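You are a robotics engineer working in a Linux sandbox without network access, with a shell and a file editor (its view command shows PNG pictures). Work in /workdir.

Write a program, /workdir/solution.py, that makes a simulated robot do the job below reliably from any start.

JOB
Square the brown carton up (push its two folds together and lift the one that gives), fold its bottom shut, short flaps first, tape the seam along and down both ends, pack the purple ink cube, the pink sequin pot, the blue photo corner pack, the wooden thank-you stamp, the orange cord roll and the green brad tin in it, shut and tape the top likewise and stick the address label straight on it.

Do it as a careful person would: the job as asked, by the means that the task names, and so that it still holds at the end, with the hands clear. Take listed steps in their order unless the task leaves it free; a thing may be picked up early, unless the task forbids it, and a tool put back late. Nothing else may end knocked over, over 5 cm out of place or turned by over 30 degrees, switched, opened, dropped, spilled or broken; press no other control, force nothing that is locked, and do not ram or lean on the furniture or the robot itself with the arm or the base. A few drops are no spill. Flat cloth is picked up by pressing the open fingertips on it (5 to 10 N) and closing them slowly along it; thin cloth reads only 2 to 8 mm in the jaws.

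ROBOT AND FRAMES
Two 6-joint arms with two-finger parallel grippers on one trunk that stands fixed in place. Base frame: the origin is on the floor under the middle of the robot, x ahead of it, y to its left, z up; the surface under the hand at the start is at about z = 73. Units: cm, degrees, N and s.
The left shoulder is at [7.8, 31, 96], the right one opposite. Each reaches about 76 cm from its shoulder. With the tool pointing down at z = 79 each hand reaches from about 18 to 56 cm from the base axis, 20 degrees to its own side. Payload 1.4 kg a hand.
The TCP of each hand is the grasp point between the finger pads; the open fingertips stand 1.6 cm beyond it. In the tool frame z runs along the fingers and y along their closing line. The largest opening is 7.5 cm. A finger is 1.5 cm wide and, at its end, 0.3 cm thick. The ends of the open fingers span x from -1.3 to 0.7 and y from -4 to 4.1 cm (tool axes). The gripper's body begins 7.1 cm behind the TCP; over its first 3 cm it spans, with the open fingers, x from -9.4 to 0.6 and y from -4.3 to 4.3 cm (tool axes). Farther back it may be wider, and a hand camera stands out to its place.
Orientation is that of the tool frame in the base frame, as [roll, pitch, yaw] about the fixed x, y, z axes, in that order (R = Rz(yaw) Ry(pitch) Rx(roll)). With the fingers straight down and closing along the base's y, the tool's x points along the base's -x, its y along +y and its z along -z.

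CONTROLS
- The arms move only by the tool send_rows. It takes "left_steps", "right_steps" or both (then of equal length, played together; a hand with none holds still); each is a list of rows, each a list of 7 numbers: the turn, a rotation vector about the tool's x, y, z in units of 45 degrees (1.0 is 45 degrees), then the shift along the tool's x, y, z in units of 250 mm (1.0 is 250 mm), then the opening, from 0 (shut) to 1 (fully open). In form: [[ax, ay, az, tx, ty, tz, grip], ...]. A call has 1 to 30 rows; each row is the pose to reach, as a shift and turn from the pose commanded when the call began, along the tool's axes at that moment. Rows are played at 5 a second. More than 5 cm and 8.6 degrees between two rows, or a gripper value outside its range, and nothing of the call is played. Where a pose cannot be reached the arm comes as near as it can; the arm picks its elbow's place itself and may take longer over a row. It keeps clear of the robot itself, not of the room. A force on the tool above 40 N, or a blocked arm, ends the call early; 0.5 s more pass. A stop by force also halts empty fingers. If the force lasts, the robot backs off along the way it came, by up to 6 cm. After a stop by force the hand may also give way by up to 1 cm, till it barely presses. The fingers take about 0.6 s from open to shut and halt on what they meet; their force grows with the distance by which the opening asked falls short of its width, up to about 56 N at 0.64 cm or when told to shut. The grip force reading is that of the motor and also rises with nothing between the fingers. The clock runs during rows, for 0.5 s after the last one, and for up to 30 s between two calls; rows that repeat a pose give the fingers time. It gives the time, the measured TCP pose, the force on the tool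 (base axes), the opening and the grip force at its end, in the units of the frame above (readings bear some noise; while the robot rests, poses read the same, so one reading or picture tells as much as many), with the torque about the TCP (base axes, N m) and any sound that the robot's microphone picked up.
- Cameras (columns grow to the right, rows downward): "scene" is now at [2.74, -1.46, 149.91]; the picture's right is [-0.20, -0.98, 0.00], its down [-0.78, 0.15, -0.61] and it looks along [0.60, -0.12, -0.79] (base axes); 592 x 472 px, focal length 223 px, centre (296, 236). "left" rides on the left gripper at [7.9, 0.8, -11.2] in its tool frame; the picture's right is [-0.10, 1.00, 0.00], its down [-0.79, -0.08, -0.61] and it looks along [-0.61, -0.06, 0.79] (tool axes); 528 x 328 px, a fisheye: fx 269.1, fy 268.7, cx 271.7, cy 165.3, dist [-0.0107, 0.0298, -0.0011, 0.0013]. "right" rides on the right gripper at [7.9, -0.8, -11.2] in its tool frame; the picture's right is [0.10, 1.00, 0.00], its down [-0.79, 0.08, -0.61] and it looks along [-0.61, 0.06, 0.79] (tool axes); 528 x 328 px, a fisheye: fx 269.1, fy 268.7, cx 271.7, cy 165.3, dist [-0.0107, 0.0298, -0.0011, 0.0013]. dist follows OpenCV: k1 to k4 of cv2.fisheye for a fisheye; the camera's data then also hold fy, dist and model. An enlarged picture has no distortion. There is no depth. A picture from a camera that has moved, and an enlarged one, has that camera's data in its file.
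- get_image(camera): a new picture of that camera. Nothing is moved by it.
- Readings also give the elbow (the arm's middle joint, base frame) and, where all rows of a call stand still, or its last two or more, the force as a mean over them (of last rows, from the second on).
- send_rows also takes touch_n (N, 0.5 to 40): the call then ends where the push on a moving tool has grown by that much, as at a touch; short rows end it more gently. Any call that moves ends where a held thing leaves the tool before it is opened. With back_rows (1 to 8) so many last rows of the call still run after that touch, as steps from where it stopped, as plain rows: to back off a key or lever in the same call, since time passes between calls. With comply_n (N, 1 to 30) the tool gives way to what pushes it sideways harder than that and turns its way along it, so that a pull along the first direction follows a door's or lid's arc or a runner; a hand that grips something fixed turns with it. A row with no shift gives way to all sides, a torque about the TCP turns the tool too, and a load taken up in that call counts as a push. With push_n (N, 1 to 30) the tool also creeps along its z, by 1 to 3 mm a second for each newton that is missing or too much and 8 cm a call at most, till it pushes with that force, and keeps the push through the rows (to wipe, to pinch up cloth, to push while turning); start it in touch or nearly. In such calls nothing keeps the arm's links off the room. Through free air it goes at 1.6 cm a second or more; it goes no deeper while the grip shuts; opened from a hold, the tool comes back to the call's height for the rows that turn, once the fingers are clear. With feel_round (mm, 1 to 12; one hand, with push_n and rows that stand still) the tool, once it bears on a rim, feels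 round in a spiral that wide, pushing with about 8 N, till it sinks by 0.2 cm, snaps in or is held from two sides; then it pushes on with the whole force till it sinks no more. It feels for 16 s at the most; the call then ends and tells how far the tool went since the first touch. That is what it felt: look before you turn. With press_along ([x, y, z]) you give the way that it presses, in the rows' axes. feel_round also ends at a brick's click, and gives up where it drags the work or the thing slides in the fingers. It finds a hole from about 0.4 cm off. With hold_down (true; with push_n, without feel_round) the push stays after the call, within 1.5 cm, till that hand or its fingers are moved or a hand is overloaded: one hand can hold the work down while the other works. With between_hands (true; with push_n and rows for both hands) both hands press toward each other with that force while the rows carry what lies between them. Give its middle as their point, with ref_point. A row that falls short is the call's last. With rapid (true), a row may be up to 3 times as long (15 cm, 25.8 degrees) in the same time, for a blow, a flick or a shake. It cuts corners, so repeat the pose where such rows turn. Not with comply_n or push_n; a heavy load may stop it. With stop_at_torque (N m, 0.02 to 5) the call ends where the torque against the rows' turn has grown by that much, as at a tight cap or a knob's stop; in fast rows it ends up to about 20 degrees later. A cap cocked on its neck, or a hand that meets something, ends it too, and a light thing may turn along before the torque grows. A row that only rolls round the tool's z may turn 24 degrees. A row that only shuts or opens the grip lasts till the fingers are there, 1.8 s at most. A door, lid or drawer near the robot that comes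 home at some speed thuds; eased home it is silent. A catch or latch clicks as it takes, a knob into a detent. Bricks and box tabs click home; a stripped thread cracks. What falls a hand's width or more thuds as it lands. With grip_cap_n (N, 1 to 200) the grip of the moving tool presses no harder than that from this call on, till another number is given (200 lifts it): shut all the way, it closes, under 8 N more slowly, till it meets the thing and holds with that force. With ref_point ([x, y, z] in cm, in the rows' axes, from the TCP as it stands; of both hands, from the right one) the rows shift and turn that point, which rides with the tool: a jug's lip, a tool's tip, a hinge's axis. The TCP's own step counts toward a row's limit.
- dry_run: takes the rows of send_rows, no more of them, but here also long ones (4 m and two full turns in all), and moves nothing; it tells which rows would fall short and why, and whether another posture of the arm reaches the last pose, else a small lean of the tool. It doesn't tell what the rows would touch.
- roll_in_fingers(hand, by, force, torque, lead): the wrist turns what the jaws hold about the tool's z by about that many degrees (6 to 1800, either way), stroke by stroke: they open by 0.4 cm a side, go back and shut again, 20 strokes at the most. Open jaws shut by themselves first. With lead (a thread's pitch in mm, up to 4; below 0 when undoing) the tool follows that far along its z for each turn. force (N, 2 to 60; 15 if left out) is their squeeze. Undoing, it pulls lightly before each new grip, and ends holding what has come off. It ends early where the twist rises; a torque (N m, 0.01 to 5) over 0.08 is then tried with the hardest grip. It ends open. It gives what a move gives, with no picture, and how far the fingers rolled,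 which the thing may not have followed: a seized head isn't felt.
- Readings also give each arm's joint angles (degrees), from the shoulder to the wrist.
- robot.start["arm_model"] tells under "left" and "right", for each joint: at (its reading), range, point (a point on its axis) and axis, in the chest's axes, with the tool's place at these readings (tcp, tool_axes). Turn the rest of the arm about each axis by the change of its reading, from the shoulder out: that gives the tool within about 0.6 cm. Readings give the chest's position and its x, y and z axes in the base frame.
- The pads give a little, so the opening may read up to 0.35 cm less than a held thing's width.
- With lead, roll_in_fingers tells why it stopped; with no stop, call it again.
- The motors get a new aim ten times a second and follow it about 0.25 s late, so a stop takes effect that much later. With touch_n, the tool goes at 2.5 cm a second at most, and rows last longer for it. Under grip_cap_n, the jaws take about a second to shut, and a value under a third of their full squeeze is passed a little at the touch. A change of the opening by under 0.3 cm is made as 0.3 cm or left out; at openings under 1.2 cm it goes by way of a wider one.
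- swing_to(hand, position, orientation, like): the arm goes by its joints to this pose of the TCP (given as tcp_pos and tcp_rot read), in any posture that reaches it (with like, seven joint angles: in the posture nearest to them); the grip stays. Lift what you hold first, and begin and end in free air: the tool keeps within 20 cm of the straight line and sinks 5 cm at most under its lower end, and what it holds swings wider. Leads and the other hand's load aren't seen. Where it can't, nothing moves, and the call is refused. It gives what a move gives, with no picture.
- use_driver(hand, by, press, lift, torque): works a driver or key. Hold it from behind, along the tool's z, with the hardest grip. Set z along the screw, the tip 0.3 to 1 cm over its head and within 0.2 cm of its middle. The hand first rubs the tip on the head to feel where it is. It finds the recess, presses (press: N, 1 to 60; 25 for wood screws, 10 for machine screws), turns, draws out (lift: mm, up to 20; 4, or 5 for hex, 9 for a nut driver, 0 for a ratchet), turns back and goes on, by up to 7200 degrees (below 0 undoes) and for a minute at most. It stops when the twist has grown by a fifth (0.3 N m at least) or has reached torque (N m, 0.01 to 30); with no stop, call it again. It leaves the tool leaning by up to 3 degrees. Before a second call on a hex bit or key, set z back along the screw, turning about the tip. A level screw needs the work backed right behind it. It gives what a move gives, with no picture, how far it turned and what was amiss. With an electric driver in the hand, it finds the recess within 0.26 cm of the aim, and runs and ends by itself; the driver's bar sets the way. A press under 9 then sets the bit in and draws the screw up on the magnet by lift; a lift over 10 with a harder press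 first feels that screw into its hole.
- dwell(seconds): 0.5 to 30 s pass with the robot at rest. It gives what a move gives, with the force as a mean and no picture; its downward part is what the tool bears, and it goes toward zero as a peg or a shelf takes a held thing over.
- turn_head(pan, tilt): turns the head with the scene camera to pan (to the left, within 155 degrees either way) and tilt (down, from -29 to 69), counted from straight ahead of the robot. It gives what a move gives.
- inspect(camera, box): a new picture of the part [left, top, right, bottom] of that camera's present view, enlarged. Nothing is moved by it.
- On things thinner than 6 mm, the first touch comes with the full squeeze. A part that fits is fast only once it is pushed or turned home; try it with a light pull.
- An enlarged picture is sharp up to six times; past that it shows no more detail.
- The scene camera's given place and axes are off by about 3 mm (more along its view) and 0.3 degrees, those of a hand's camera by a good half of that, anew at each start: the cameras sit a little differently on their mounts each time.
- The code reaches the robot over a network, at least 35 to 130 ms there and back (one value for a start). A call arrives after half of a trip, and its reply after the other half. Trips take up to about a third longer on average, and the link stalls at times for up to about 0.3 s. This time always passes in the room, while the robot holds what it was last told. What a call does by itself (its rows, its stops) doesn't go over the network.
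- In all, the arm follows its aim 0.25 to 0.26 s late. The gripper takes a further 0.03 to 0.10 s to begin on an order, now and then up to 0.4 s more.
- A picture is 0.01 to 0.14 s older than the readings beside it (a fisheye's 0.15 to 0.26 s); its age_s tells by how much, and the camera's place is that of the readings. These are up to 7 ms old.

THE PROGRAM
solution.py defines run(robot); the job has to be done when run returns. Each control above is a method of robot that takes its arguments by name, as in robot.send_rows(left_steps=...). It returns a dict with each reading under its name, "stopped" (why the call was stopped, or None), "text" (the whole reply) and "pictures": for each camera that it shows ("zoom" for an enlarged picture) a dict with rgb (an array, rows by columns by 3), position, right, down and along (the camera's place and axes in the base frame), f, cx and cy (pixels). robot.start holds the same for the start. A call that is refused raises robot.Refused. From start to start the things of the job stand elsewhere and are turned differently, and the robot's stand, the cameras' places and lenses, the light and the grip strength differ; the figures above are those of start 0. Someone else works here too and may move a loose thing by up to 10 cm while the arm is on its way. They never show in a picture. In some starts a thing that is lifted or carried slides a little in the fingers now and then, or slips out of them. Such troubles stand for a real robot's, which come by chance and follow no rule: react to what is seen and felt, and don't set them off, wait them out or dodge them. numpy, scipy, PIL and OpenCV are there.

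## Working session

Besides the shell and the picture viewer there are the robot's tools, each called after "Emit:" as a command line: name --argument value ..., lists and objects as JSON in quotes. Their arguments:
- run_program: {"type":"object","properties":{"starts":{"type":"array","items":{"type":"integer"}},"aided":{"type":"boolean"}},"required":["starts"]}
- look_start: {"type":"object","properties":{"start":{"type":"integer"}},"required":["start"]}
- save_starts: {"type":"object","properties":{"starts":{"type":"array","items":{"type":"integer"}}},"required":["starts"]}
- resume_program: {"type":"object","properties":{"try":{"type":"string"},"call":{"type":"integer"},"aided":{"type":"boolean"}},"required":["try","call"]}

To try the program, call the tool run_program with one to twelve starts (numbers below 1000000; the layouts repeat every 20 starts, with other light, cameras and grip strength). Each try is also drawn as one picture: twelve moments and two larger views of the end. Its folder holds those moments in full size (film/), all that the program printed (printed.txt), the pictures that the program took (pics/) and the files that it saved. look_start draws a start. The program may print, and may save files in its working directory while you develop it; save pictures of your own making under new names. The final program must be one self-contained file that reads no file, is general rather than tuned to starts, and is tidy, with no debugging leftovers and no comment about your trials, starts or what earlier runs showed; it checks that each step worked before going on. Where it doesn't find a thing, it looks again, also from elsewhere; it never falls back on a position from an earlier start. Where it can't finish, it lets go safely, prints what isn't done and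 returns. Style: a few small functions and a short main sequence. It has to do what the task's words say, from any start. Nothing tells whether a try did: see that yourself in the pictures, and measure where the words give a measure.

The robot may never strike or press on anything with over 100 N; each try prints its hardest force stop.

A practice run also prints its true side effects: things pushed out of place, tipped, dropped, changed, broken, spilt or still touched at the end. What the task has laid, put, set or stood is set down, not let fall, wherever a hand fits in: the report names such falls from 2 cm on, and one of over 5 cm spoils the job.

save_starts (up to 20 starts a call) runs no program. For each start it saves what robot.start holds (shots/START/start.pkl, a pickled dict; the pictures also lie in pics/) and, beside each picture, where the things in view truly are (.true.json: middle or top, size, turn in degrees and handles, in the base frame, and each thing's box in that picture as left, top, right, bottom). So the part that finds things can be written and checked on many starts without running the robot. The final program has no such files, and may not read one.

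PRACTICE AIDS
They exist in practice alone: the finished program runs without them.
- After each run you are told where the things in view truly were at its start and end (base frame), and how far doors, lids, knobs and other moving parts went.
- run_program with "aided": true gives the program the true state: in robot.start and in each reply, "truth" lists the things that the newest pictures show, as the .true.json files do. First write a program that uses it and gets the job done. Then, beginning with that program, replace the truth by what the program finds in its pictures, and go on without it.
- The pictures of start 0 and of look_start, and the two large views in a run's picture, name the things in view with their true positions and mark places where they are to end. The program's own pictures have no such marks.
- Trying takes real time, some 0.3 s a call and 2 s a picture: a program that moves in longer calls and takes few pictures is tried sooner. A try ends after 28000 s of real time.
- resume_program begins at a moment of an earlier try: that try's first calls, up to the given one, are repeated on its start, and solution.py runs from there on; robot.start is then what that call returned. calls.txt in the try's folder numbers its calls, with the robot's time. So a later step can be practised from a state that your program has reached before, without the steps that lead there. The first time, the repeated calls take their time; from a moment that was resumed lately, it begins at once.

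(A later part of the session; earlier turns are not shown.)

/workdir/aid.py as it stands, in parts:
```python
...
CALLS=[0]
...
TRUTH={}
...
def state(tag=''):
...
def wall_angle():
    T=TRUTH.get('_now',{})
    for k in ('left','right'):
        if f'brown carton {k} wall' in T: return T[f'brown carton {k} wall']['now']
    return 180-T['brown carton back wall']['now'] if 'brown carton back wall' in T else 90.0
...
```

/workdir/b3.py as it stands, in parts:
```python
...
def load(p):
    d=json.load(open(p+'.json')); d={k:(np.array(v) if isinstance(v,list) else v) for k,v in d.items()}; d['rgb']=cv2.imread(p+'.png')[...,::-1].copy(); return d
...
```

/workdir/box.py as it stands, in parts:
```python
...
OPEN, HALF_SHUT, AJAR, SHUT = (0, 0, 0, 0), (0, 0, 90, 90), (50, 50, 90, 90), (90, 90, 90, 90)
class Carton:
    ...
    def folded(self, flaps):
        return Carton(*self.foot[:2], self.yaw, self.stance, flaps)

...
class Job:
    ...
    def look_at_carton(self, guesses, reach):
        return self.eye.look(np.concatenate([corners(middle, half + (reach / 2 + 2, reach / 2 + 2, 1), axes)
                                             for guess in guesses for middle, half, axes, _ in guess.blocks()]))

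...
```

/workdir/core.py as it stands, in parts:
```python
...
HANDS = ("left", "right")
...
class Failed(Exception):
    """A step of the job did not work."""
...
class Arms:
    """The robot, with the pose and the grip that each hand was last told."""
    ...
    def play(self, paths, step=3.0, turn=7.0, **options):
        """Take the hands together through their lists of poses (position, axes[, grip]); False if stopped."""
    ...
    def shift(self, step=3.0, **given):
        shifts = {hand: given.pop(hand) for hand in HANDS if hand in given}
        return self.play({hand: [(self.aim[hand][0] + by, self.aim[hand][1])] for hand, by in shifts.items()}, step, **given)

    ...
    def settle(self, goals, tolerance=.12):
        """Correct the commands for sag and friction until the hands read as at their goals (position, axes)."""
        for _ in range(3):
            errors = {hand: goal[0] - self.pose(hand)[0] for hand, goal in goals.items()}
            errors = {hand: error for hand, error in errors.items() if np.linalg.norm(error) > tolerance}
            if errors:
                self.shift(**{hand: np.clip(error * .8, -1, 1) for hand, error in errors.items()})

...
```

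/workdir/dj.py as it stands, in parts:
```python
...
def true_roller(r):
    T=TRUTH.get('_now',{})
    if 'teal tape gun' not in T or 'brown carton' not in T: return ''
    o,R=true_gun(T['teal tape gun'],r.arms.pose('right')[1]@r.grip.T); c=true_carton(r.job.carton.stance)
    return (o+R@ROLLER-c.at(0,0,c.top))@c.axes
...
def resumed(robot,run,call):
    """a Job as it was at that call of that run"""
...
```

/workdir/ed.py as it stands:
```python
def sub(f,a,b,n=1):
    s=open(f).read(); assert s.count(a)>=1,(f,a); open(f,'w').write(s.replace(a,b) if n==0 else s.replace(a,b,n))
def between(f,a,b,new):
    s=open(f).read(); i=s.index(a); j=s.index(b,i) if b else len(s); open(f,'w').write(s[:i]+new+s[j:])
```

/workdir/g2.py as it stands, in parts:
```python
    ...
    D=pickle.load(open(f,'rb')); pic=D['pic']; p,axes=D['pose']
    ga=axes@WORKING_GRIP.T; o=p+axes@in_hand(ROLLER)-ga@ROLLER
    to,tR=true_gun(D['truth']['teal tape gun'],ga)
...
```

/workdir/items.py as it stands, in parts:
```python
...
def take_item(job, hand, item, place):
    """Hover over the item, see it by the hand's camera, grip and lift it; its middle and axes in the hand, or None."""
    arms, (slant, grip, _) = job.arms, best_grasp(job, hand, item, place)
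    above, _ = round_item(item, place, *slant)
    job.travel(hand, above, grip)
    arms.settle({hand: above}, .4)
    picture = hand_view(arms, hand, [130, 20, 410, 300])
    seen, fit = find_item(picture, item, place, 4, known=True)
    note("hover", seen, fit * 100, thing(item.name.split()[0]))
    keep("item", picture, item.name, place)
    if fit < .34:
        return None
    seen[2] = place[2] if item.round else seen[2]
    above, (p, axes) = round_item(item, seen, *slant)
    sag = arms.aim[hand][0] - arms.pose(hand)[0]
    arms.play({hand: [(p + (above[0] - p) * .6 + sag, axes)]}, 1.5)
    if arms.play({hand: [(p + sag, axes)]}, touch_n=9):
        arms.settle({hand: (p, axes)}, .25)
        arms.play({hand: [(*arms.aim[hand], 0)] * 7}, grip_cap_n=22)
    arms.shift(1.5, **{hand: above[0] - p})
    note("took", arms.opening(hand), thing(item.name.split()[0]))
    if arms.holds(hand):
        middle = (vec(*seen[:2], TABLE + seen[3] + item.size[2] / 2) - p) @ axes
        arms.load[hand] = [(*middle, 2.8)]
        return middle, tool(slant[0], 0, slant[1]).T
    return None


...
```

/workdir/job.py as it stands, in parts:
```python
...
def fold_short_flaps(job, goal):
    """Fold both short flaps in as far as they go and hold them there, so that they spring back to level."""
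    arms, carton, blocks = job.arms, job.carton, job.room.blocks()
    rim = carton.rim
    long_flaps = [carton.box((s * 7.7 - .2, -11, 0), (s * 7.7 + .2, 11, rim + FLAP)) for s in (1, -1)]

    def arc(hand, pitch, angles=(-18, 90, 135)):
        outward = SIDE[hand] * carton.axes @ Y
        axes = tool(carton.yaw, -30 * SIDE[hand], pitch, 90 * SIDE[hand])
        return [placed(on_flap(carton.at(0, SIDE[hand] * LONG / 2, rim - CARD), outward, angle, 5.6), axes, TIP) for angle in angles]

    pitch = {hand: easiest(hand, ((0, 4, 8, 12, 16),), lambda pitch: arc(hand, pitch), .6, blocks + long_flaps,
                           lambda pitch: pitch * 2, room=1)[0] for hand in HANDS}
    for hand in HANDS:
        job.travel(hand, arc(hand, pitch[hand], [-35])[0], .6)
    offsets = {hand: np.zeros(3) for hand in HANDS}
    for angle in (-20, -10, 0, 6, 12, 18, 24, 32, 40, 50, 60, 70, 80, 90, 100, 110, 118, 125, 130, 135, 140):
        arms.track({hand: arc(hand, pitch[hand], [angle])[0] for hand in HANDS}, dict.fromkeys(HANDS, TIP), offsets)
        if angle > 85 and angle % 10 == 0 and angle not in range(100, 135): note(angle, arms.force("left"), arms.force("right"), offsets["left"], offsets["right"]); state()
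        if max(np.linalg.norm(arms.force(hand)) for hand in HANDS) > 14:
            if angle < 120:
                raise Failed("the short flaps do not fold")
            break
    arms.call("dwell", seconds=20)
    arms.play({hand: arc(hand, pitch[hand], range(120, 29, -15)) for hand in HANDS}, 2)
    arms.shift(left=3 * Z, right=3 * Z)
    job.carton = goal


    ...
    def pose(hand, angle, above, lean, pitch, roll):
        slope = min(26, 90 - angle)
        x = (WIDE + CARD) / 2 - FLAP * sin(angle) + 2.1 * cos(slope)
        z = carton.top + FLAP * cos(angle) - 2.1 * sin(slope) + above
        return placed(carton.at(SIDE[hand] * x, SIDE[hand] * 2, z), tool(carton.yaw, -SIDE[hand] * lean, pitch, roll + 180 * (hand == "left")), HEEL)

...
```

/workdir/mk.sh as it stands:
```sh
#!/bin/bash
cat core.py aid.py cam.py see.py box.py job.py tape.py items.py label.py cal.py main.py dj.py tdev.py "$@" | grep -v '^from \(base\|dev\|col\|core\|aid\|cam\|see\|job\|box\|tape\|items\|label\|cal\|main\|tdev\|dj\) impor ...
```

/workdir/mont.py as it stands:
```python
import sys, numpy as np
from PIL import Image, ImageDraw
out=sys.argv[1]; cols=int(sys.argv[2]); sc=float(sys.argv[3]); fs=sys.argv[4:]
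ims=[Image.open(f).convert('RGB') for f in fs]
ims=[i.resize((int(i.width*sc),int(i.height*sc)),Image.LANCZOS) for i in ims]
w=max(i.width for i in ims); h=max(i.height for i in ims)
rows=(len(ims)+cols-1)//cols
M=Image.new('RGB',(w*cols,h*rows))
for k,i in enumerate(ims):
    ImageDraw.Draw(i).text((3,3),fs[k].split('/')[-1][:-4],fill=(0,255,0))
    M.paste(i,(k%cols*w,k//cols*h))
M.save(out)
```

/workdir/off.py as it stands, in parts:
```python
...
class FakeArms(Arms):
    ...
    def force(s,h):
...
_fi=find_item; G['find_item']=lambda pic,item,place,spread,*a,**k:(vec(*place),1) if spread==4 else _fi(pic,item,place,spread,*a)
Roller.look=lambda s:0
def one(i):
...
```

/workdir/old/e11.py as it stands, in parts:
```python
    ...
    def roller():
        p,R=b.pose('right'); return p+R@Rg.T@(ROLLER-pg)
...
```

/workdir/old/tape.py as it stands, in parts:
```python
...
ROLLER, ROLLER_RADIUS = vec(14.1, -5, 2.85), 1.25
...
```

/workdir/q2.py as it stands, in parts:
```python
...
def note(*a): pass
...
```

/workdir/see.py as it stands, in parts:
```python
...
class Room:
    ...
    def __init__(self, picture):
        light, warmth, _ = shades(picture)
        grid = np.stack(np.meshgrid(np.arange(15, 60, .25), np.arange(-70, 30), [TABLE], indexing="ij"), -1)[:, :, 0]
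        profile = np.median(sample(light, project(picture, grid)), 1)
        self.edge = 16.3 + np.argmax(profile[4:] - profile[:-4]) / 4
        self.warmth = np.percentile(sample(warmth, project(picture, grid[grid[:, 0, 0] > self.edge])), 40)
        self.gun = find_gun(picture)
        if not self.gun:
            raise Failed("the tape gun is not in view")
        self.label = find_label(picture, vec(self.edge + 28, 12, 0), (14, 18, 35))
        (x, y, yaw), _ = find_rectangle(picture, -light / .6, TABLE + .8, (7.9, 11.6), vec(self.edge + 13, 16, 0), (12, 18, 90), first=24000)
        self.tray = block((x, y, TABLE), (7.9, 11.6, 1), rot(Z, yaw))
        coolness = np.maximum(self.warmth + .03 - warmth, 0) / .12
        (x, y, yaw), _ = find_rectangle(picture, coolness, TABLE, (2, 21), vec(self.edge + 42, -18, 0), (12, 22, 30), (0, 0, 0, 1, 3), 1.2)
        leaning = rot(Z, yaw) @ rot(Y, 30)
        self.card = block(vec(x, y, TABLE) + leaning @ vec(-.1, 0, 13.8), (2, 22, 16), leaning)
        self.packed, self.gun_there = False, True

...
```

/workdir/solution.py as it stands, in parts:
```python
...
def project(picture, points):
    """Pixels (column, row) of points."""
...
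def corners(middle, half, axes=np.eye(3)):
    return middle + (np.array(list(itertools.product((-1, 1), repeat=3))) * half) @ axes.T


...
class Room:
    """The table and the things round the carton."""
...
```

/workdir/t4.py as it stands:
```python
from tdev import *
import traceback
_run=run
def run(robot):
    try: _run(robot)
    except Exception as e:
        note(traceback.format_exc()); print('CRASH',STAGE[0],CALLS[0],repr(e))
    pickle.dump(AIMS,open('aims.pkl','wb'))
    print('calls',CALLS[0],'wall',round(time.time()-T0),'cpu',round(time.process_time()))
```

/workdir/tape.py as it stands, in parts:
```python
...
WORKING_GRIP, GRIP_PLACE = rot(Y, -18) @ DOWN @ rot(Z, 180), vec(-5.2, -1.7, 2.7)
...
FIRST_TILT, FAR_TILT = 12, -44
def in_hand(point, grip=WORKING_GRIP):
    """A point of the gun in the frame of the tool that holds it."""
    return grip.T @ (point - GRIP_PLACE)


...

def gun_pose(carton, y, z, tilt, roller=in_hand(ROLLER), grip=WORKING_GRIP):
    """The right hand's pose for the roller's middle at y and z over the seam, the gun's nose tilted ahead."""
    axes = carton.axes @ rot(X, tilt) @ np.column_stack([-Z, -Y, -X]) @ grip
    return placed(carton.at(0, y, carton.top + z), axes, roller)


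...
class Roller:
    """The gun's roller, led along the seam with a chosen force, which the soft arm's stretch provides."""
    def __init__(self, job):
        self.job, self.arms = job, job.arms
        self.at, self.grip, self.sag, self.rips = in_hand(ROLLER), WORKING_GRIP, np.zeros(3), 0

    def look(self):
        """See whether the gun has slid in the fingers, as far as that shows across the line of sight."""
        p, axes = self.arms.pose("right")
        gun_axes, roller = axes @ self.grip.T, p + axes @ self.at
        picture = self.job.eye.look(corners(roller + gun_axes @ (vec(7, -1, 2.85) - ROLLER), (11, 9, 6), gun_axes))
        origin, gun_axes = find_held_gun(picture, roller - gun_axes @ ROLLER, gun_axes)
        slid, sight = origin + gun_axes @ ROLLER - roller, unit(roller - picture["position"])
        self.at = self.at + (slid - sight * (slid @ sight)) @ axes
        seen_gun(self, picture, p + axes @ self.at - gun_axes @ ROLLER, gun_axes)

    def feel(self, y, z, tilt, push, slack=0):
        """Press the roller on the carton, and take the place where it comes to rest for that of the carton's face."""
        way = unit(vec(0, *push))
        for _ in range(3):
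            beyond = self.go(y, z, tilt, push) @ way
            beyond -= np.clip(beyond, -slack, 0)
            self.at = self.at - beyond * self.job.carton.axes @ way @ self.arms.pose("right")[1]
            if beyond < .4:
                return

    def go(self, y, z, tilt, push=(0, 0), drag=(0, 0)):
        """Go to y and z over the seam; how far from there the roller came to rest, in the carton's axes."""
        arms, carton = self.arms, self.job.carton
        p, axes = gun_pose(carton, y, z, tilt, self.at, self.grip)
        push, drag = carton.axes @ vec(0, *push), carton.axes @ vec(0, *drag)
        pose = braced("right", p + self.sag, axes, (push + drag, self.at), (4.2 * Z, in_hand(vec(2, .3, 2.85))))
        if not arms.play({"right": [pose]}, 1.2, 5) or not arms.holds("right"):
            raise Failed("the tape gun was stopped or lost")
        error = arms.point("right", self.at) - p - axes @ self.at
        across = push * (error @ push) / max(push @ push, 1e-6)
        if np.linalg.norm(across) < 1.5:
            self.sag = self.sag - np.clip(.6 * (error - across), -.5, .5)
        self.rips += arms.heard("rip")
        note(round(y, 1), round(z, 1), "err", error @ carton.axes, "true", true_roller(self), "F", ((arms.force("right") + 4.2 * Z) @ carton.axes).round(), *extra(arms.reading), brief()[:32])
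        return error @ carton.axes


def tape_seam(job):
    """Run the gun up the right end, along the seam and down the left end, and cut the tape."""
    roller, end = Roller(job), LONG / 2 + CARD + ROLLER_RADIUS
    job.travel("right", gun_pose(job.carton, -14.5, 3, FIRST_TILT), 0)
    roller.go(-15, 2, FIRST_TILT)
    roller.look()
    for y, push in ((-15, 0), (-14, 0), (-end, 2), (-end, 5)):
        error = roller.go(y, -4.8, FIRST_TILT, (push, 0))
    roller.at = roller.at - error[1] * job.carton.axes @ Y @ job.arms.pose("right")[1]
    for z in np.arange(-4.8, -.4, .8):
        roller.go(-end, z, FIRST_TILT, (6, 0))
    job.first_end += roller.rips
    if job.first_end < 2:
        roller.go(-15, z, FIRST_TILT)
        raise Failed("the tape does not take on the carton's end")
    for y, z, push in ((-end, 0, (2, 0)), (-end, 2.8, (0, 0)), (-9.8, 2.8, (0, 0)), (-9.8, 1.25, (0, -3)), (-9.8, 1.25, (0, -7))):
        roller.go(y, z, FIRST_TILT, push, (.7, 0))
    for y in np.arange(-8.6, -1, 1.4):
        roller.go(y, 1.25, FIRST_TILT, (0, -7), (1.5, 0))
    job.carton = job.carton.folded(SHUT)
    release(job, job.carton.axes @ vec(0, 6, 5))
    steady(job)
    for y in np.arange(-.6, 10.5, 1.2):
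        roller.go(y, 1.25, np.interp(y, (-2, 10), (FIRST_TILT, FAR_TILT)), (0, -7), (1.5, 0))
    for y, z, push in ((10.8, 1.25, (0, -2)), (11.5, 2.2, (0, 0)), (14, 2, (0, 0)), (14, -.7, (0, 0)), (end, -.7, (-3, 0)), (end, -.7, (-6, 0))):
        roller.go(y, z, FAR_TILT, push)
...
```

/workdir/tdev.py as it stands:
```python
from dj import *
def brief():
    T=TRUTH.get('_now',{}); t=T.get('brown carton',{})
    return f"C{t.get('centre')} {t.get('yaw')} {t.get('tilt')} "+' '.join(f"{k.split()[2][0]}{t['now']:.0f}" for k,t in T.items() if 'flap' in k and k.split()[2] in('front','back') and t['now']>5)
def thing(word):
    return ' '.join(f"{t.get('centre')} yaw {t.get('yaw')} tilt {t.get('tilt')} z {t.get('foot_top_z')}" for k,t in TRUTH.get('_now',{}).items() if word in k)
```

```bash
cd /workdir; python3 - <<'E'
from ed import *
sub('tape.py','''            if beyond < .4:
                return

''','''            if beyond < .4:
                return
            if beyond > 2.5:
                break
        raise Failed("the roller does not meet the carton")

''')
sub('tape.py','def gun_pose(carton, y, z, tilt, roller=in_hand(ROLLER), grip=WORKING_GRIP):','def gun_pose(carton, y, z, tilt, roller=in_hand(ROLLER)):')
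sub('tape.py','np.column_stack([-Z, -Y, -X]) @ grip','np.column_stack([-Z, -Y, -X]) @ WORKING_GRIP')
sub('tape.py','self.at, self.grip, self.sag, self.rips = in_hand(ROLLER), WORKING_GRIP, np.zeros(3), 0','self.at, self.sag, self.rips = in_hand(ROLLER), np.zeros(3), 0')
sub('tape.py','axes @ self.grip.T, p','axes @ WORKING_GRIP.T, p')
sub('tape.py','tilt, self.at, self.grip)','tilt, self.at)')
sub('dj.py','@r.grip.T','@WORKING_GRIP.T')
sub('tape.py','''    for y, push in ((-15, 0), (-14, 0), (-end, 2), (-end, 5)):
        error = roller.go(y, -4.8, FIRST_TILT, (push, 0))
    roller.at = roller.at - error[1] * job.carton.axes @ Y @ job.arms.pose("right")[1]
''','''    for y, push in ((-15, 0), (-14, 0), (-end, 2)):
        roller.go(y, -4.8, FIRST_TILT, (push, 0))
    roller.feel(-end, -4.8, FIRST_TILT, (5, 0))
''')
sub('tape.py','''(-9.8, 1.25, (0, -3)), (-9.8, 1.25, (0, -7))):
        roller.go(y, z, FIRST_TILT, push, (.7, 0))
''','''(-9.8, 1.25, (0, -3))):
        roller.go(y, z, FIRST_TILT, push, (.7, 0))
    roller.feel(-9.8, 1.25, FIRST_TILT, (0, -7), .7)
''')
# items
sub('items.py','''    if arms.play({hand: [(p + sag, axes)]}, touch_n=9):
        arms.settle({hand: (p, axes)}, .25)
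        arms.play({hand: [(*arms.aim[hand], 0)] * 7}, grip_cap_n=22)
''','''    if arms.play({hand: [(p + sag, axes)]}, touch_n=9):
        arms.settle({hand: (p, axes)}, .25)
    else:
        arms.shift(**{hand: .3 * Z})
    if arms.pose(hand)[0][2] < p[2] + 1.2:
        arms.play({hand: [(*arms.aim[hand], 0)] * 7}, grip_cap_n=22)
''')
E
grep -h -B1 -A8 "\] -12.6 -4.8\|\] -9.8 1.2" runs/105_start{22,36}/log.txt | sed 's/C\[.*//' | grep -v "^--" | cut -c1-120 | head -90; python3 - <<'E'
import pickle
d=pickle.load(open('/workdir/rooms/r13.pkl','rb')); print({k:(t['centre'],t['yaw']) for k,t in d['truth'].items() if 'tray' in k or 'ink' in k or 'tin' in k})
E
```

```text
[279] -14 -4.8 err [-0.1 -0.1 -0.2] true [  0.4 -15.5  -5.8] F [ 2. -3.  1.] 
[280] -12.6 -4.8 err [-0.3  1.1  0.1] true [  0.1 -13.1  -5.6] F [ 1. -4.  2.] 
[281] -12.6 -4.8 err [-0.2  1.5  0.2] true [  0.3 -13.1  -5.6] F [-1. -5.  0.] 
[282] -12.6 -4.8 err [ 0.2  0.4 -0.2] true [  0.7 -13.   -5.9] F [ 1. -9.  1.] 
[283] -12.6 -4.0 err [ 0.1  0.3 -0.3] true [  0.6 -13.   -5.3] F [ 0. -6. -2.] 
[284] -12.6 -3.2 err [ 0.   0.3 -0.1] true [  0.5 -13.   -4.3] F [-0. -5. -1.] heard: rip 
[285] -12.6 -2.4 err [ 0.   0.3 -0.1] true [  0.4 -13.1  -3.6] F [-0. -5. -1.] 
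[286] -12.6 -1.6 err [0.  0.3 0. ] true [  0.5 -13.   -2.6] F [-0. -6. -1.] 
[287] -12.6 -0.8 err [0.  0.3 0.1] true [  0.5 -13.   -1.7] F [-1. -4. -1.] heard: rip 
[288] -12.6 0 err [0.1 0.  0. ] true [  0.6 -13.1  -1.1] F [ 1. -2. -1.] 
[289] -12.6 2.8 err [-0.2  0.4  0.3] true [  0.5 -12.3   2.3] F [-1.  3. -1.] 
[290] -9.8 2.8 err [-0.1  0.6  0.1] true [ 0.3 -9.3  1.9] F [ 1. -3.  1.] 
[291] -9.8 1.2 err [0.4 0.4 0.6] true [ 1.  -9.2  1.2] F [-2.  2.  5.] heard: rip 
[292] -9.8 1.2 err [0.2 0.1 0.5] true [ 1.  -9.4  1.2] F [0. 2. 8.] 
[293] -8.6 1.2 err [0.1 0.  0.5] true [ 0.6 -8.5  1.2] F [-1.  0.  9.] heard: rip 
[294] -7.2 1.2 err [0.  0.  0.5] true [ 0.6 -7.   1.2] F [-0. -2. 12.] heard: rip 
[295] -5.8 1.2 err [ 0.  -0.   0.5] true [ 0.6 -5.7  1.2] F [ 1. -3. 13.] 
[296] -4.4 1.2 err [ 0.  -0.1  0.5] true [ 0.6 -4.6  1.1] F [-0. -2. 11.] heard: rip 
[297] -3.0 1.2 err [ 0.1 -0.1  0.5] true [ 0.6 -3.1  1.1] F [ 2. -3. 11.] heard: rip 
[298] -1.6 1.2 err [ 0.  -0.   0.5] true [ 0.7 -1.6  1.1] F [ 0. -2. 12.] heard: rip 
[299] easiest left (8.5, -110, 36, -180) margin 16.0 gap 1.2
[304] press 0 [5.  8.3 1.2] [-4.3  2.8  1.1] 
[269] -14 -4.8 err [-0.1 -0.  -0.2] true [  0.1 -14.4  -5.1] F [ 2. -3.  2.] 
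[270] -12.6 -4.8 err [-0.1  0.3 -0. ] true [ -0. -13.  -5.] F [ 1. -5.  0.] 
[271] -12.6 -4.8 err [-0.2  0.7  0. ] true [  0.3 -13.   -5.1] F [-1. -5.  0.] heard: rip 
[272] -12.6 -4.8 err [-0.   0.2 -0.2] true [  0.2 -13.   -5.3] F [-0. -7.  0.] 
[273] -12.6 -4.0 err [-0.1  0.3 -0.2] true [  0.4 -12.9  -4.6] F [-1. -6. -2.] 
[274] -12.6 -3.2 err [-0.1  0.3 -0.1] true [  0.4 -12.9  -3.7] F [-1. -7. -2.] heard: rip 
[275] -12.6 -2.4 err [-0.1  0.3 -0.1] true [  0.4 -13.   -2.9] F [-1. -7. -0.] 
[276] -12.6 -1.6 err [0.  0.3 0.1] true [  0.4 -12.9  -1.8] F [-0. -7. -1.] heard: rip 
[277] -12.6 -0.8 err [0.1 0.3 0.1] true [  0.4 -12.9  -1.1] F [-0. -6. -2.] 
[278] -12.6 0 err [0.1 0.  0.1] true [  0.4 -12.9  -0.3] F [ 0. -2. -1.] 
[279] -12.6 2.8 err [0.  0.5 0.3] true [  0.3 -12.2   2.8] F [-1.  3. -1.] 
[280] -9.8 2.8 err [-0.2  0.6  0. ] true [ 0.1 -9.2  2.5] F [ 1. -3.  2.] 
[281] -9.8 1.2 err [-0.3  0.4  0.1] true [-0.1 -9.3  1.1] F [-0. -1.  4.] heard: rip 
[282] -9.8 1.2 err [-0.1  0.2 -0.1] true [ 0.2 -9.2  1.1] F [-0. -1.  9.] 
[283] -8.6 1.2 err [0.2 0.1 0. ] true [ 0.4 -8.1  1.2] F [ 2. -3.  9.] heard: rip 
[284] -7.2 1.2 err [ 0.1  0.  -0. ] true [ 0.2 -6.9  1.2] F [ 0. -2.  9.] heard: rip 
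[285] -5.8 1.2 err [ 0.1  0.1 -0. ] true [ 0.2 -5.6  1.1] F [ 0. -2.  9.] heard: rip 
[286] -4.4 1.2 err [ 0.  -0.1  0. ] true [ 0.1 -4.2  1.1] F [ 1. -2.  9.] 
[287] -3.0 1.2 err [ 0.  -0.1  0. ] true [ 0.1 -2.7  1.3] F [ 0. -2.  9.] heard: rip 
[288] -1.6 1.2 err [ 0.1 -0.1  0.1] true [ 0.1 -1.5  1.2] F [ 1. -2.  9.] heard: rip 
[289] easiest left (8.5, -110, 36, -150) margin 35.0 gap 1.5
[294] press 0 [4.9 8.6 1.2] [ 1.3 -0.1  3.8] 
[688] -14 -4.8 err [-0.   0.  -0.3] true [  0.2 -14.3  -5.2] F [ 2. -3.  0.] 
[689] -12.6 -4.8 err [0.1 0.2 0. ] true [  0.  -13.   -4.9] F [ 1. -5.  1.] 
[690] -12.6 -4.8 err [ 0.   0.5 -0.1] true [  0.2 -13.1  -5. ] F [ 1. -7.  0.] heard: rip 
[691] -12.6 -4.8 err [0.  0.3 0. ] true [  0.2 -13.   -5. ] F [ 1. -9.  1.] 
[692] -12.6 -4.0 err [ 0.   0.3 -0.2] true [  0.2 -13.1  -4.4] F [ 1. -6. -1.] 
[693] -12.6 -3.2 err [ 0.   0.3 -0.1] true [  0.4 -13.   -3.5] F [ 0. -6. -2.] heard: rip 
[694] -12.6 -2.4 err [0.1 0.3 0. ] true [  0.4 -13.   -2.6] F [-1. -6. -1.] 
[695] -12.6 -1.6 err [ 0.1  0.3 -0. ] true [  0.2 -13.1  -1.9] F [ 0. -6. -1.] heard: rip 
[696] -12.6 -0.8 err [ 0.   0.3 -0. ] true [  0.1 -13.1  -1. ] F [ 0. -6. -1.] 
[697] -12.6 0 err [-0.1  0.   0. ] true [  0.  -13.   -0.2] F [-1. -2. -0.] 
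[698] -12.6 2.8 err [-0.1  0.7  0.3] true [  0.  -11.9   2.9] F [-0.  0. -2.] 
[699] -9.8 2.8 err [-0.3  0.5  0.1] true [-0.3 -9.3  2.7] F [ 2. -2.  1.] 
[700] -9.8 1.2 err [-0.2  0.   0.1] true [-0.1 -9.6  1.3] F [-0.  0.  4.] heard: rip 
[701] -9.8 1.2 err [-0.1 -0.  -0.1] true [ 0.1 -9.6  1.3] F [-1.  1.  7.] 
[702] -8.6 1.2 err [ 0.1  0.4 -0.1] true [ 0.2 -7.9  1.3] F [ 1. -3.  9.] heard: rip 
[703] -7.2 1.2 err [ 0.   0.2 -0.1] true [ 0.2 -6.9  1.3] F [ 1. -0.  8.] 
[704] -5.8 1.2 err [-0.  0. -0.] true [ 0.1 -5.9  1.1] F [ 0. -2.  8.] 
[705] -4.4 1.2 err [ 0.  -0.1 -0. ] true [ 0.3 -4.5  1.2] F [ 0. -2.  9.] heard: rip 
[706] -3.0 1.2 err [ 0.  -0.1 -0. ] true [ 0.1 -2.9  1.4] F [ 1. -2.  7.] heard: rip 
[707] -1.6 1.2 err [-0.1  0.   0. ] true [ 0.  -1.3  1.4] F [ 1. -2.  8.] heard: rip 
[708] easiest left (8.5, -90, 36, -60) margin 45.0 gap 1.7
[711] press 0 [5.1 8.9 0.4] [0.3 0.8 2.2] 
{'purple ink cube': ([35.7, 20.0, 74.6], -8.0), 'pink sequin pot': ([43.3, 19.4, 74.8], -3.0), 'green brad tin': ([51.5, 26.4, 74.5], -1.0), 'supplies tray': ([43.6, 23.2, 73.5], -4.0)}
```

```bash
cd /workdir; python3 - <<'E'
from ed import *
sub('tape.py','if beyond < .4:','if beyond < .6:')
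sub('see.py','(12, 18, 90), first=24000)','(12, 18, 35), first=24000)')
E
./mk.sh t4.py; rm rooms/all.pkl; python3 q2.py | cut -c1-130 | sed -n '1p;4p;14p;15p;18p;20p'; python3 - <<'E'
import pickle,numpy as np
R=pickle.load(open('/workdir/rooms/all.pkl','rb'))
for i in range(20):
    d=pickle.load(open(f'/workdir/rooms/r{i}.pkl','rb')); t=d['truth'].get('supplies tray'); tr=R[i][0]['tray']
    if t: print(i,(tr[0][:2]-t['centre'][:2]).round(1),round((np.degrees(np.arctan2(tr[2][1,0],tr[2][0,0]))-t['yaw']+45)%90-45),end=' | ')
E
sed -i 's/^Roller.look=lambda s:0/Roller.look=lambda s:0/' off.py; time python3 off.py 0 2 3 14 17 19
```

```text
0 edge 37.05 tray [50.7 12.1] 19 mid [ 46.55 -15.98] 12 gaps tray: lying 9.7 mid 2.8 tape 3.3 lt 5.0 | feeder 11.1 13.0 16.4 card 
3 edge 26.05 tray [39.3  8.2] 3 mid [ 41.  -17.5] 3 gaps tray: lying 7.3 mid 2.7 tape 2.4 lt 1.5 | feeder 13.7 10.0 13.9 card 9.4 
13 edge 30.3 tray [39.7 20. ] -4 mid [ 41.  -15.5] 3 gaps tray: lying 19.0 mid 11.7 tape 12.9 lt 12.6 | feeder 19.3 15.3 20.9 card
14 edge 22.05 tray [36.7 10.2] -15 mid [ 41. -17.] 3 gaps tray: lying 8.1 mid 2.7 tape 2.6 lt 3.2 | feeder 10.9 6.3 11.8 card 10.6
17 edge 20.05 tray [29.  10.3] -22 mid [ 41. -17.] 3 gaps tray: lying 5.7 mid 2.7 tape 6.7 lt 3.6 | feeder 14.7 8.1 8.6 card -0.0 
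19 edge 36.3 tray [52.7 13.4] 11 mid [ 45.73 -13.85] 11 gaps tray: lying 10.7 mid 2.5 tape 5.2 lt 7.0 | feeder 16.6 14.8 19.8 card
1 [-0.7  0.6] 0 | 2 [-0.1 -0.2] 0 | 3 [-0.4 -0.5] 0 | 4 [-0.3 -0.6] 0 | 5 [0.7 0.1] 0 | 6 [0.1 0.2] 0 | 7 [ 0.3 -1.1] -1 | 8 [ 0.1 -0.2] 0 | 9 [ 0.5 -0.3] 0 | 10 [0.2 0.3] 1 | 11 [-0.1  0.2] 0 | 12 [-0.4 -0.6] 0 | 13 [-3.9 -3.2] 0 | 14 [ 0.8 -0.1] 0 | 15 [ 0.4 -0.6] 0 | 16 [ 0.6 -0.3] 0 | 17 [ 0.1 -0.1] 0 | 18 [ 0.1 -0.3] 2 | == layout 0 edge 37.05 flat [ 56.02 -20.12] 5 fit 0.86
   5square_up/make_room: easiest l (16, 50, 0) m8 g0.1
   13tape/steady: easiest l (8.5, -110, 28, -180) m16 g1.3
   31tape/steady: easiest l (8.5, -110, 36, -180) m19 g1.4
   5square_up/touch_down l room 0.2 [53. -8. 74.] 0
   5square_up/make_room l room 0.2 [53. -8. 74.] 0
   8fold_short_flaps/fold_short_flaps hands 1.2 [ 45. -10.  93.] [ 48. -22.  93.]
   26fold_short_flaps/fold_short_flaps hands 1.6 [ 45. -10.  85.] [ 48. -22.  85.]
== layout 2 edge 36.8 flat [ 54.18 -15.2 ] -8 fit 0.87
   13tape/steady: easiest l (8.5, -110, 28, -180) m18 g1.3
   31tape/steady: easiest l (8.5, -110, 36, -180) m19 g1.5
   8fold_short_flaps/fold_short_flaps hands 1.6 [45. -7. 93.] [ 47. -20.  93.]
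   26fold_short_flaps/fold_short_flaps hands 1.6 [45. -7. 85.] [ 47. -20.  85.]
== layout 3 edge 26.05 flat [ 39.94 -26.83] 15 fit 0.85
   13tape/steady: easiest l (8.5, -90, 36, -60) m46 g1.7
   20pack: aside (np.float64(30.55), np.float64(-8.0), 150, np.float64(17.63045409751883))
   31tape/steady: easiest l (8.5, -90, 36, -60) m46 g1.7
   8fold_short_flaps/fold_short_flaps hands 1.5 [ 41. -11.  93.] [ 41. -24.  93.]
   26fold_short_flaps/fold_short_flaps hands 1.7 [ 41. -11.  85.] [ 41. -24.  85.]
== layout 14 edge 22.05 flat [ 40.54 -20.45] 9 fit 0.80
   5square_up/take_folds: easiest r (3.5, 12, 20) m28 g0.4
   13tape/steady: easiest l (8.5, -90, 36, -60) m46 g1.7
   31tape/steady: easiest l (8.5, -90, 36, -60) m46 g1.7
   8fold_short_flaps/fold_short_flaps hands 1.5 [ 41. -10.  93.] [ 41. -24.  93.]
   26fold_short_flaps/fold_short_flaps hands 1.7 [ 41. -10.  85.] [ 41. -24.  85.]
== layout 17 edge 20.05 flat [ 35.1  -25.02] -16 fit 0.79
   13tape/steady: easiest l (8.5, -90, 36, -60) m45 g1.7
   31tape/steady: easiest l (8.5, -90, 44, -60) m52 g1.6
   5square_up/pop_open r room 0.3 [ 31. -42.  81.] 1
   8fold_short_flaps/fold_short_flaps hands 1.5 [ 41. -10.  93.] [ 41. -24.  93.]
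   26fold_short_flaps/fold_short_flaps hands 1.7 [ 41. -10.  85.] [ 41. -24.  85.]
== layout 19 edge 36.3 flat [ 54.49 -13.89] -14 fit 0.80
   13tape/steady: easiest l (8.5, -110, 36, -180) m17 g1.5
   31tape/steady: easiest l (8.5, -110, 36, -180) m19 g1.6
   8fold_short_flaps/fold_short_flaps hands 1.6 [44. -6. 87.] [ 47. -22.  87.]
   26fold_short_flaps/fold_short_flaps hands 1.7 [45. -7. 85.] [ 47. -20.  85.]
real	0m40.222s
user	1m15.901s
sys	0m0.755s
```

```bash
cd /workdir; cat > q3.py <<'E'
import pickle,sys,os
exec(open('solution.py').read())
from PIL import Image
ims=[]
for i in (13,12,0):
    d=pickle.load(open(f'rooms/r{i}.pkl','rb')); pic=d['pic']; r=Room(pic); im=pic['rgb'].copy()
    P=corners(*r.tray[:3])[[1,3,7,5]]; px=project(pic,P); cv2.polylines(im,[(px*8).astype(np.int32)],True,(0,255,0),1,cv2.LINE_AA,3)
    ims.append(cv2.resize(im[150:400,:250],None,fx=2,fy=2))
Image.fromarray(np.hstack(ims)).save('/tmp/m.png')
E
python3 q3.py
```

```text
(no output)
```

View /tmp/m.png

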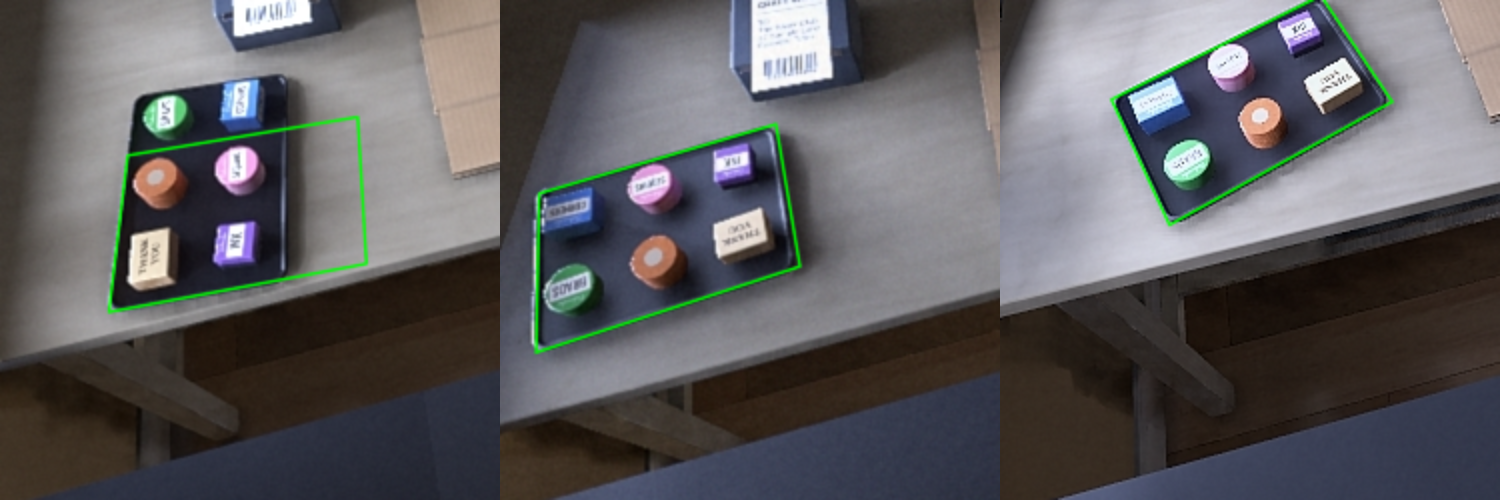

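```bash
cd /workdir; python3 - <<'E'
from ed import *
sub('see.py','(12, 18, 35), first=24000)','(12, 18, 90), first=24000)')
sub('job.py','''        if angle > 85 and angle % 10 == 0 and angle not in range(100, 135): note(angle, arms.force("left"), arms.force("right"), offsets["left"], offsets["right"]); state()
''','''        if angle < 45 or angle in (90, 140): note(angle, *[arms.force(h) @ carton.axes for h in HANDS], *[offsets[h] @ carton.axes for h in HANDS], flaps_now())
''')
E
cat >> tdev.py <<'E'
def flaps_now():
    T=TRUTH.get('_now',{}); t=T.get('brown carton',{})
    return f"C{t.get('centre')} {t.get('yaw')} {t.get('tilt')} w{wall_angle():.0f} "+' '.join(f"{k.split()[2][0]}{k.split()[3][0]}{t['now']:.1f}" for k,t in T.items() if 'flap' in k)
E
cat > t5.py <<'E'
from tdev import *
def run(robot):
    job=resumed(robot,'105',169)
    _tr=Arms.track
    def tr(self,*a):
        r=_tr(self,*a)
        if CALLS[0] in (176,180,184,186): 
            job.look_at_carton([job.carton],8)
        return r
    Arms.track=tr
    try: fold_short_flaps(job,job.carton.folded(HALF_SHUT))
    except Failed as e: note(e)
    job.look_at_carton([job.carton],8)
E
rm rooms/all.pkl; ./mk.sh t5.py
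```

```text
(no output)
```

Emit:
resume_program --try "105_start20" --call 169 --aided true

```text
start 20: the program ran to its end; ended at 396 s after 17 calls; force stops 0; side effects: swap carton left bottom is still touched; swap carton right bottom is still touched; swap carton back bottom is still touched; swap carton front bottom is still touched; picture: runs/106_start20/film.png
truly, at the start (base frame, cm): brown carton middle [55.8, -20.5, 73.2], turned -85.0 degrees; purple ink cube middle [56.6, 5.8, 74.6], turned 105.0 degrees; brown carton inside top [51.3, -20.8, 80.8], turned -85.0 degrees; pink sequin pot middle [54.1, 13.0, 74.8], turned 110.0 degrees; blue photo corner pack middle [51.7, 20.2, 74.7], turned 106.0 degrees; wooden thank-you stamp middle [49.4, 3.4, 74.7], turned 111.0 degrees; orange cord roll middle [46.9, 10.5, 74.9], turned 107.0 degrees; green brad tin middle [44.5, 17.7, 74.5], turned 112.0 degrees; address label middle [68.8, 4.6, 80.5], turned -105.0 degrees; brown carton left bottom flap middle [47.0, -17.7, 73.8], turned to 0.0 degrees (shut 90.0, open 0.0); window handle middle [49.4, 47.9, 110.7], turned to 0.0 degrees (shut 0.0, open 90.0); brown carton front bottom flap middle [46.9, -21.2, 73.2], turned to 0.0 degrees (shut 90.0, open 0.0); brown carton left wall middle [55.5, -17.0, 73.8], turned to 2.0 degrees (shut 90.0, open 0.0); brown carton back bottom flap middle [48.2, -36.1, 74.1], turned to 0.0 degrees (shut 90.0, open 0.0); brown carton back wall middle [57.1, -35.4, 74.1], turned to 178.0 degrees (shut 90.0, open 0.0); brown carton left top flap middle [64.0, -16.2, 73.8], turned to 0.0 degrees (shut 90.0, open 0.0)
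truly, at the end (base frame, cm): brown carton middle [38.3, -11.9, 85.6], turned -50.0 degrees; purple ink cube middle [56.6, 5.8, 74.6], turned 105.0 degrees; brown carton inside top [44.2, -7.0, 90.1], turned -50.0 degrees; pink sequin pot middle [54.1, 13.0, 74.8], turned 110.0 degrees; blue photo corner pack middle [51.7, 20.2, 74.7], turned 106.0 degrees; wooden thank-you stamp middle [49.4, 3.4, 74.7], turned 111.0 degrees; orange cord roll middle [46.9, 10.5, 74.9], turned 107.0 degrees; green brad tin middle [44.5, 17.7, 74.5], turned 112.0 degrees; address label middle [68.8, 4.6, 80.5], turned -105.0 degrees; brown carton right bottom flap middle [53.1, -20.3, 93.9], turned to 19.0 degrees (shut 90.0, open 0.0); brown carton left bottom flap middle [38.7, -5.4, 94.0], turned to 16.4 degrees (shut 90.0, open 0.0); brown carton back bottom flap middle [54.1, -13.4, 94.4], turned to -13.6 degrees (shut 90.0, open 0.0); brown carton front bottom flap middle [37.8, -12.4, 94.4], turned to -11.4 degrees (shut 90.0, open 0.0); brown carton left wall middle [38.8, -4.4, 85.6], turned to 40.9 degrees (shut 90.0, open 0.0); brown carton right wall middle [53.0, -21.6, 85.6], turned to 40.9 degrees (shut 90.0, open 0.0); brown carton back wall middle [53.4, -14.0, 85.6], turned to 139.1 degrees (shut 90.0, open 0.0)
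truly, parts that move: brown carton left bottom flap turns from 90 (shut) to 0 (open) degrees: 0 at the start, 0 to 16.4 on the way, 16.4 at the end; window handle turns from 0 (shut) to 90 (open) degrees: 0 at the start, 0 to 0 on the way, 0 at the end; brown carton front bottom flap turns from 90 (shut) to 0 (open) degrees: 0 at the start, -11.4 to 0.6 on the way, -11.4 at the end; brown carton left wall turns from 90 (shut) to 0 (open) degrees: 2 at the start, 2 to 135 on the way, 40.9 at the end; brown carton back bottom flap turns from 90 (shut) to 0 (open) degrees: 0 at the start, -14.2 to 4.1 on the way, -13.6 at the end; brown carton back wall turns from 90 (shut) to 0 (open) degrees: 178 at the start, 45 to 178 on the way, 139.1 at the end; brown carton left top flap turns from 90 (shut) to 0 (open) degrees: 0 at the start, 0 to 0 on the way, -0 at the end; brown carton front top flap turns from 90 (shut) to 0 (open) degrees: 0 at the start, 0 to 1.2 on the way, 1.1 at the end
```

```bash
cd /workdir; cat runs/106_start20/log.txt | cut -c1-220; ls runs/106_start20/pics; python3 mont.py /tmp/m.png 3 1 runs/106_start20/pics/*zoom*.png
```

```text
[169] easiest left (0,) margin 22.0 gap 2.6
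[169] easiest right (12,) margin 13.0 gap 1.2
[173] -20 [-1.5  2.4 -0.3] [ 0.9 -0.8 -0.3] [-0.   0.1 -0. ] [ 0.1 -0.1  0. ] C[38.1, -14.2, 86.1] -77.0 90 w89 lb-0.0 rb-0.0 bb-0.6 fb0.6 lt-0.0
[174] -10 [-1.5  1.2 -0.9] [ 1.  -0.4 -0.2] [ 0.   0.1 -0.1] [0.1 0.  0. ] C[38.0, -14.0, 86.0] -76.0 89 w87 lb-0.0 rb0.2 bb-0.6 fb0.6
[175] 0 [-2.1  2.9 -0.8] [ 2.2 -2.1 -1.1] [ 0.1 -0.3  0. ] [0.  0.2 0.1] C[37.9, -13.7, 86.1] -76.0 89 w86 lb5.0 rb5.0 bb-0.6 fb0.6
[177] 6 [-1.8  3.6 -0.5] [ 1.2 -2.5  2. ] [ 0.1 -0.6  0.1] [-0.   0.4  0.1] C[37.9, -14.0, 85.9] -74.0 88 w85 lb9.0 rb8.7 bb-0.6 fb0.6
[178] 12 [-2.1  4.9 -0.9] [ 2.7 -3.6  0.8] [-0.  -0.7  0. ] [-0.1  0.5  0. ] C[37.3, -13.6, 85.6] -66.0 89 w70 rb9.5 lb9.8 bb-0.9 fb-0.9
[179] 18 [-3.1  5.2  0.8] [ 2.  -2.3  1.8] [-0.  -0.8  0. ] [-0.2  0.6  0. ] C[37.4, -13.7, 85.6] -58.0 90 w62 rb9.6 lb10.0 bb-2.4 fb-2.6
[181] 24 [-2.4  5.5  0.6] [ 1.4 -3.2  1.2] [ 0.1 -0.9 -0. ] [-0.2  0.7  0. ] C[38.1, -13.7, 85.6] -52.0 90 w56 rb9.7 lb10.1 bb-3.4 fb-3.7
[182] 32 [-4.2  6.6  2.3] [ 3.  -6.   4.4] [ 0.3 -1.  -0. ] [-0.7  1.1 -0.1] C[38.2, -13.4, 85.6] -50.0 90 w51 rb11.4 lb11.4 bb-5.8 fb-5.5
[183] 40 [-4.3  7.4  4.9] [ 4.1 -8.1  8.8] [ 0.5 -1.4 -0.1] [-1.3  1.4 -0.4] C[38.3, -12.5, 85.6] -50.0 90 w45 rb15.0 lb13.5 bb-9.4 fb-8.2
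[185] the short flaps do not fold
203_zoom.json
203_zoom.png
212_zoom.json
212_zoom.png
216_zoom.json
216_zoom.png
221_zoom.json
221_zoom.png
222_zoom.json
222_zoom.png
```

View /tmp/m.png

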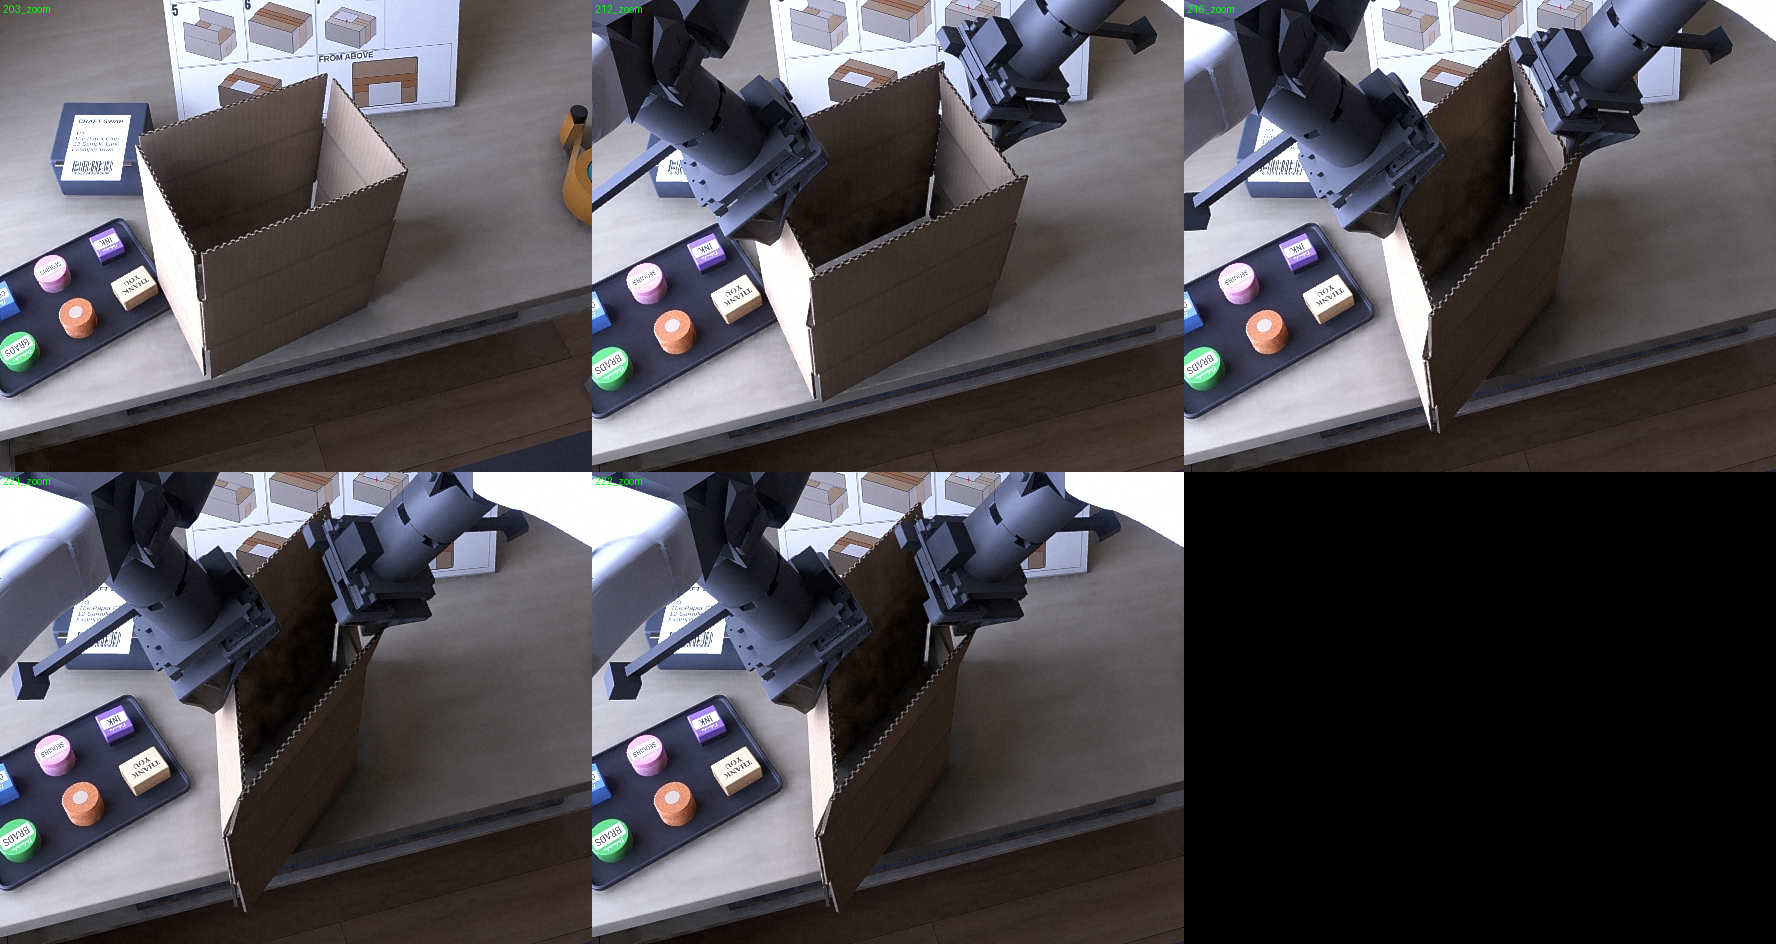

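```bash
cd /workdir; ./mk.sh t4.py; python3 off.py 13 6 | cut -c1-150
```

```text
multiprocessing.pool.RemoteTraceback: 
"""
Traceback (most recent call last):
  File "/workdir/off.py", line 92, in one
    try: (lab if f is stick_label else f)(J)
         ~~~~~~~~~~~~~~~~~~~~~~~~~~~~~~~~^^^
  File "<string>", line 1893, in seal
  File "<string>", line 1854, in change
  File "<string>", line 1837, in attempt
  File "<string>", line 1088, in fold_short_flaps
  File "<string>", line 1983, in flaps_now
ValueError: Unknown format code 'f' for object of type 'str'
"""

The above exception was the direct cause of the following exception:

Traceback (most recent call last):
  File "/workdir/off.py", line 98, in <module>
    for o in p.imap(one,[int(a) for a in sys.argv[1:] if a.isdigit()] or range(20)): print(o,flush=True)
             ~~~~~~^^^^^^^^^^^^^^^^^^^^^^^^^^^^^^^^^^^^^^^^^^^^^^^^^^^^^^^^^^^^^^^^
ValueError: Unknown format code 'f' for object of type 'str'
```

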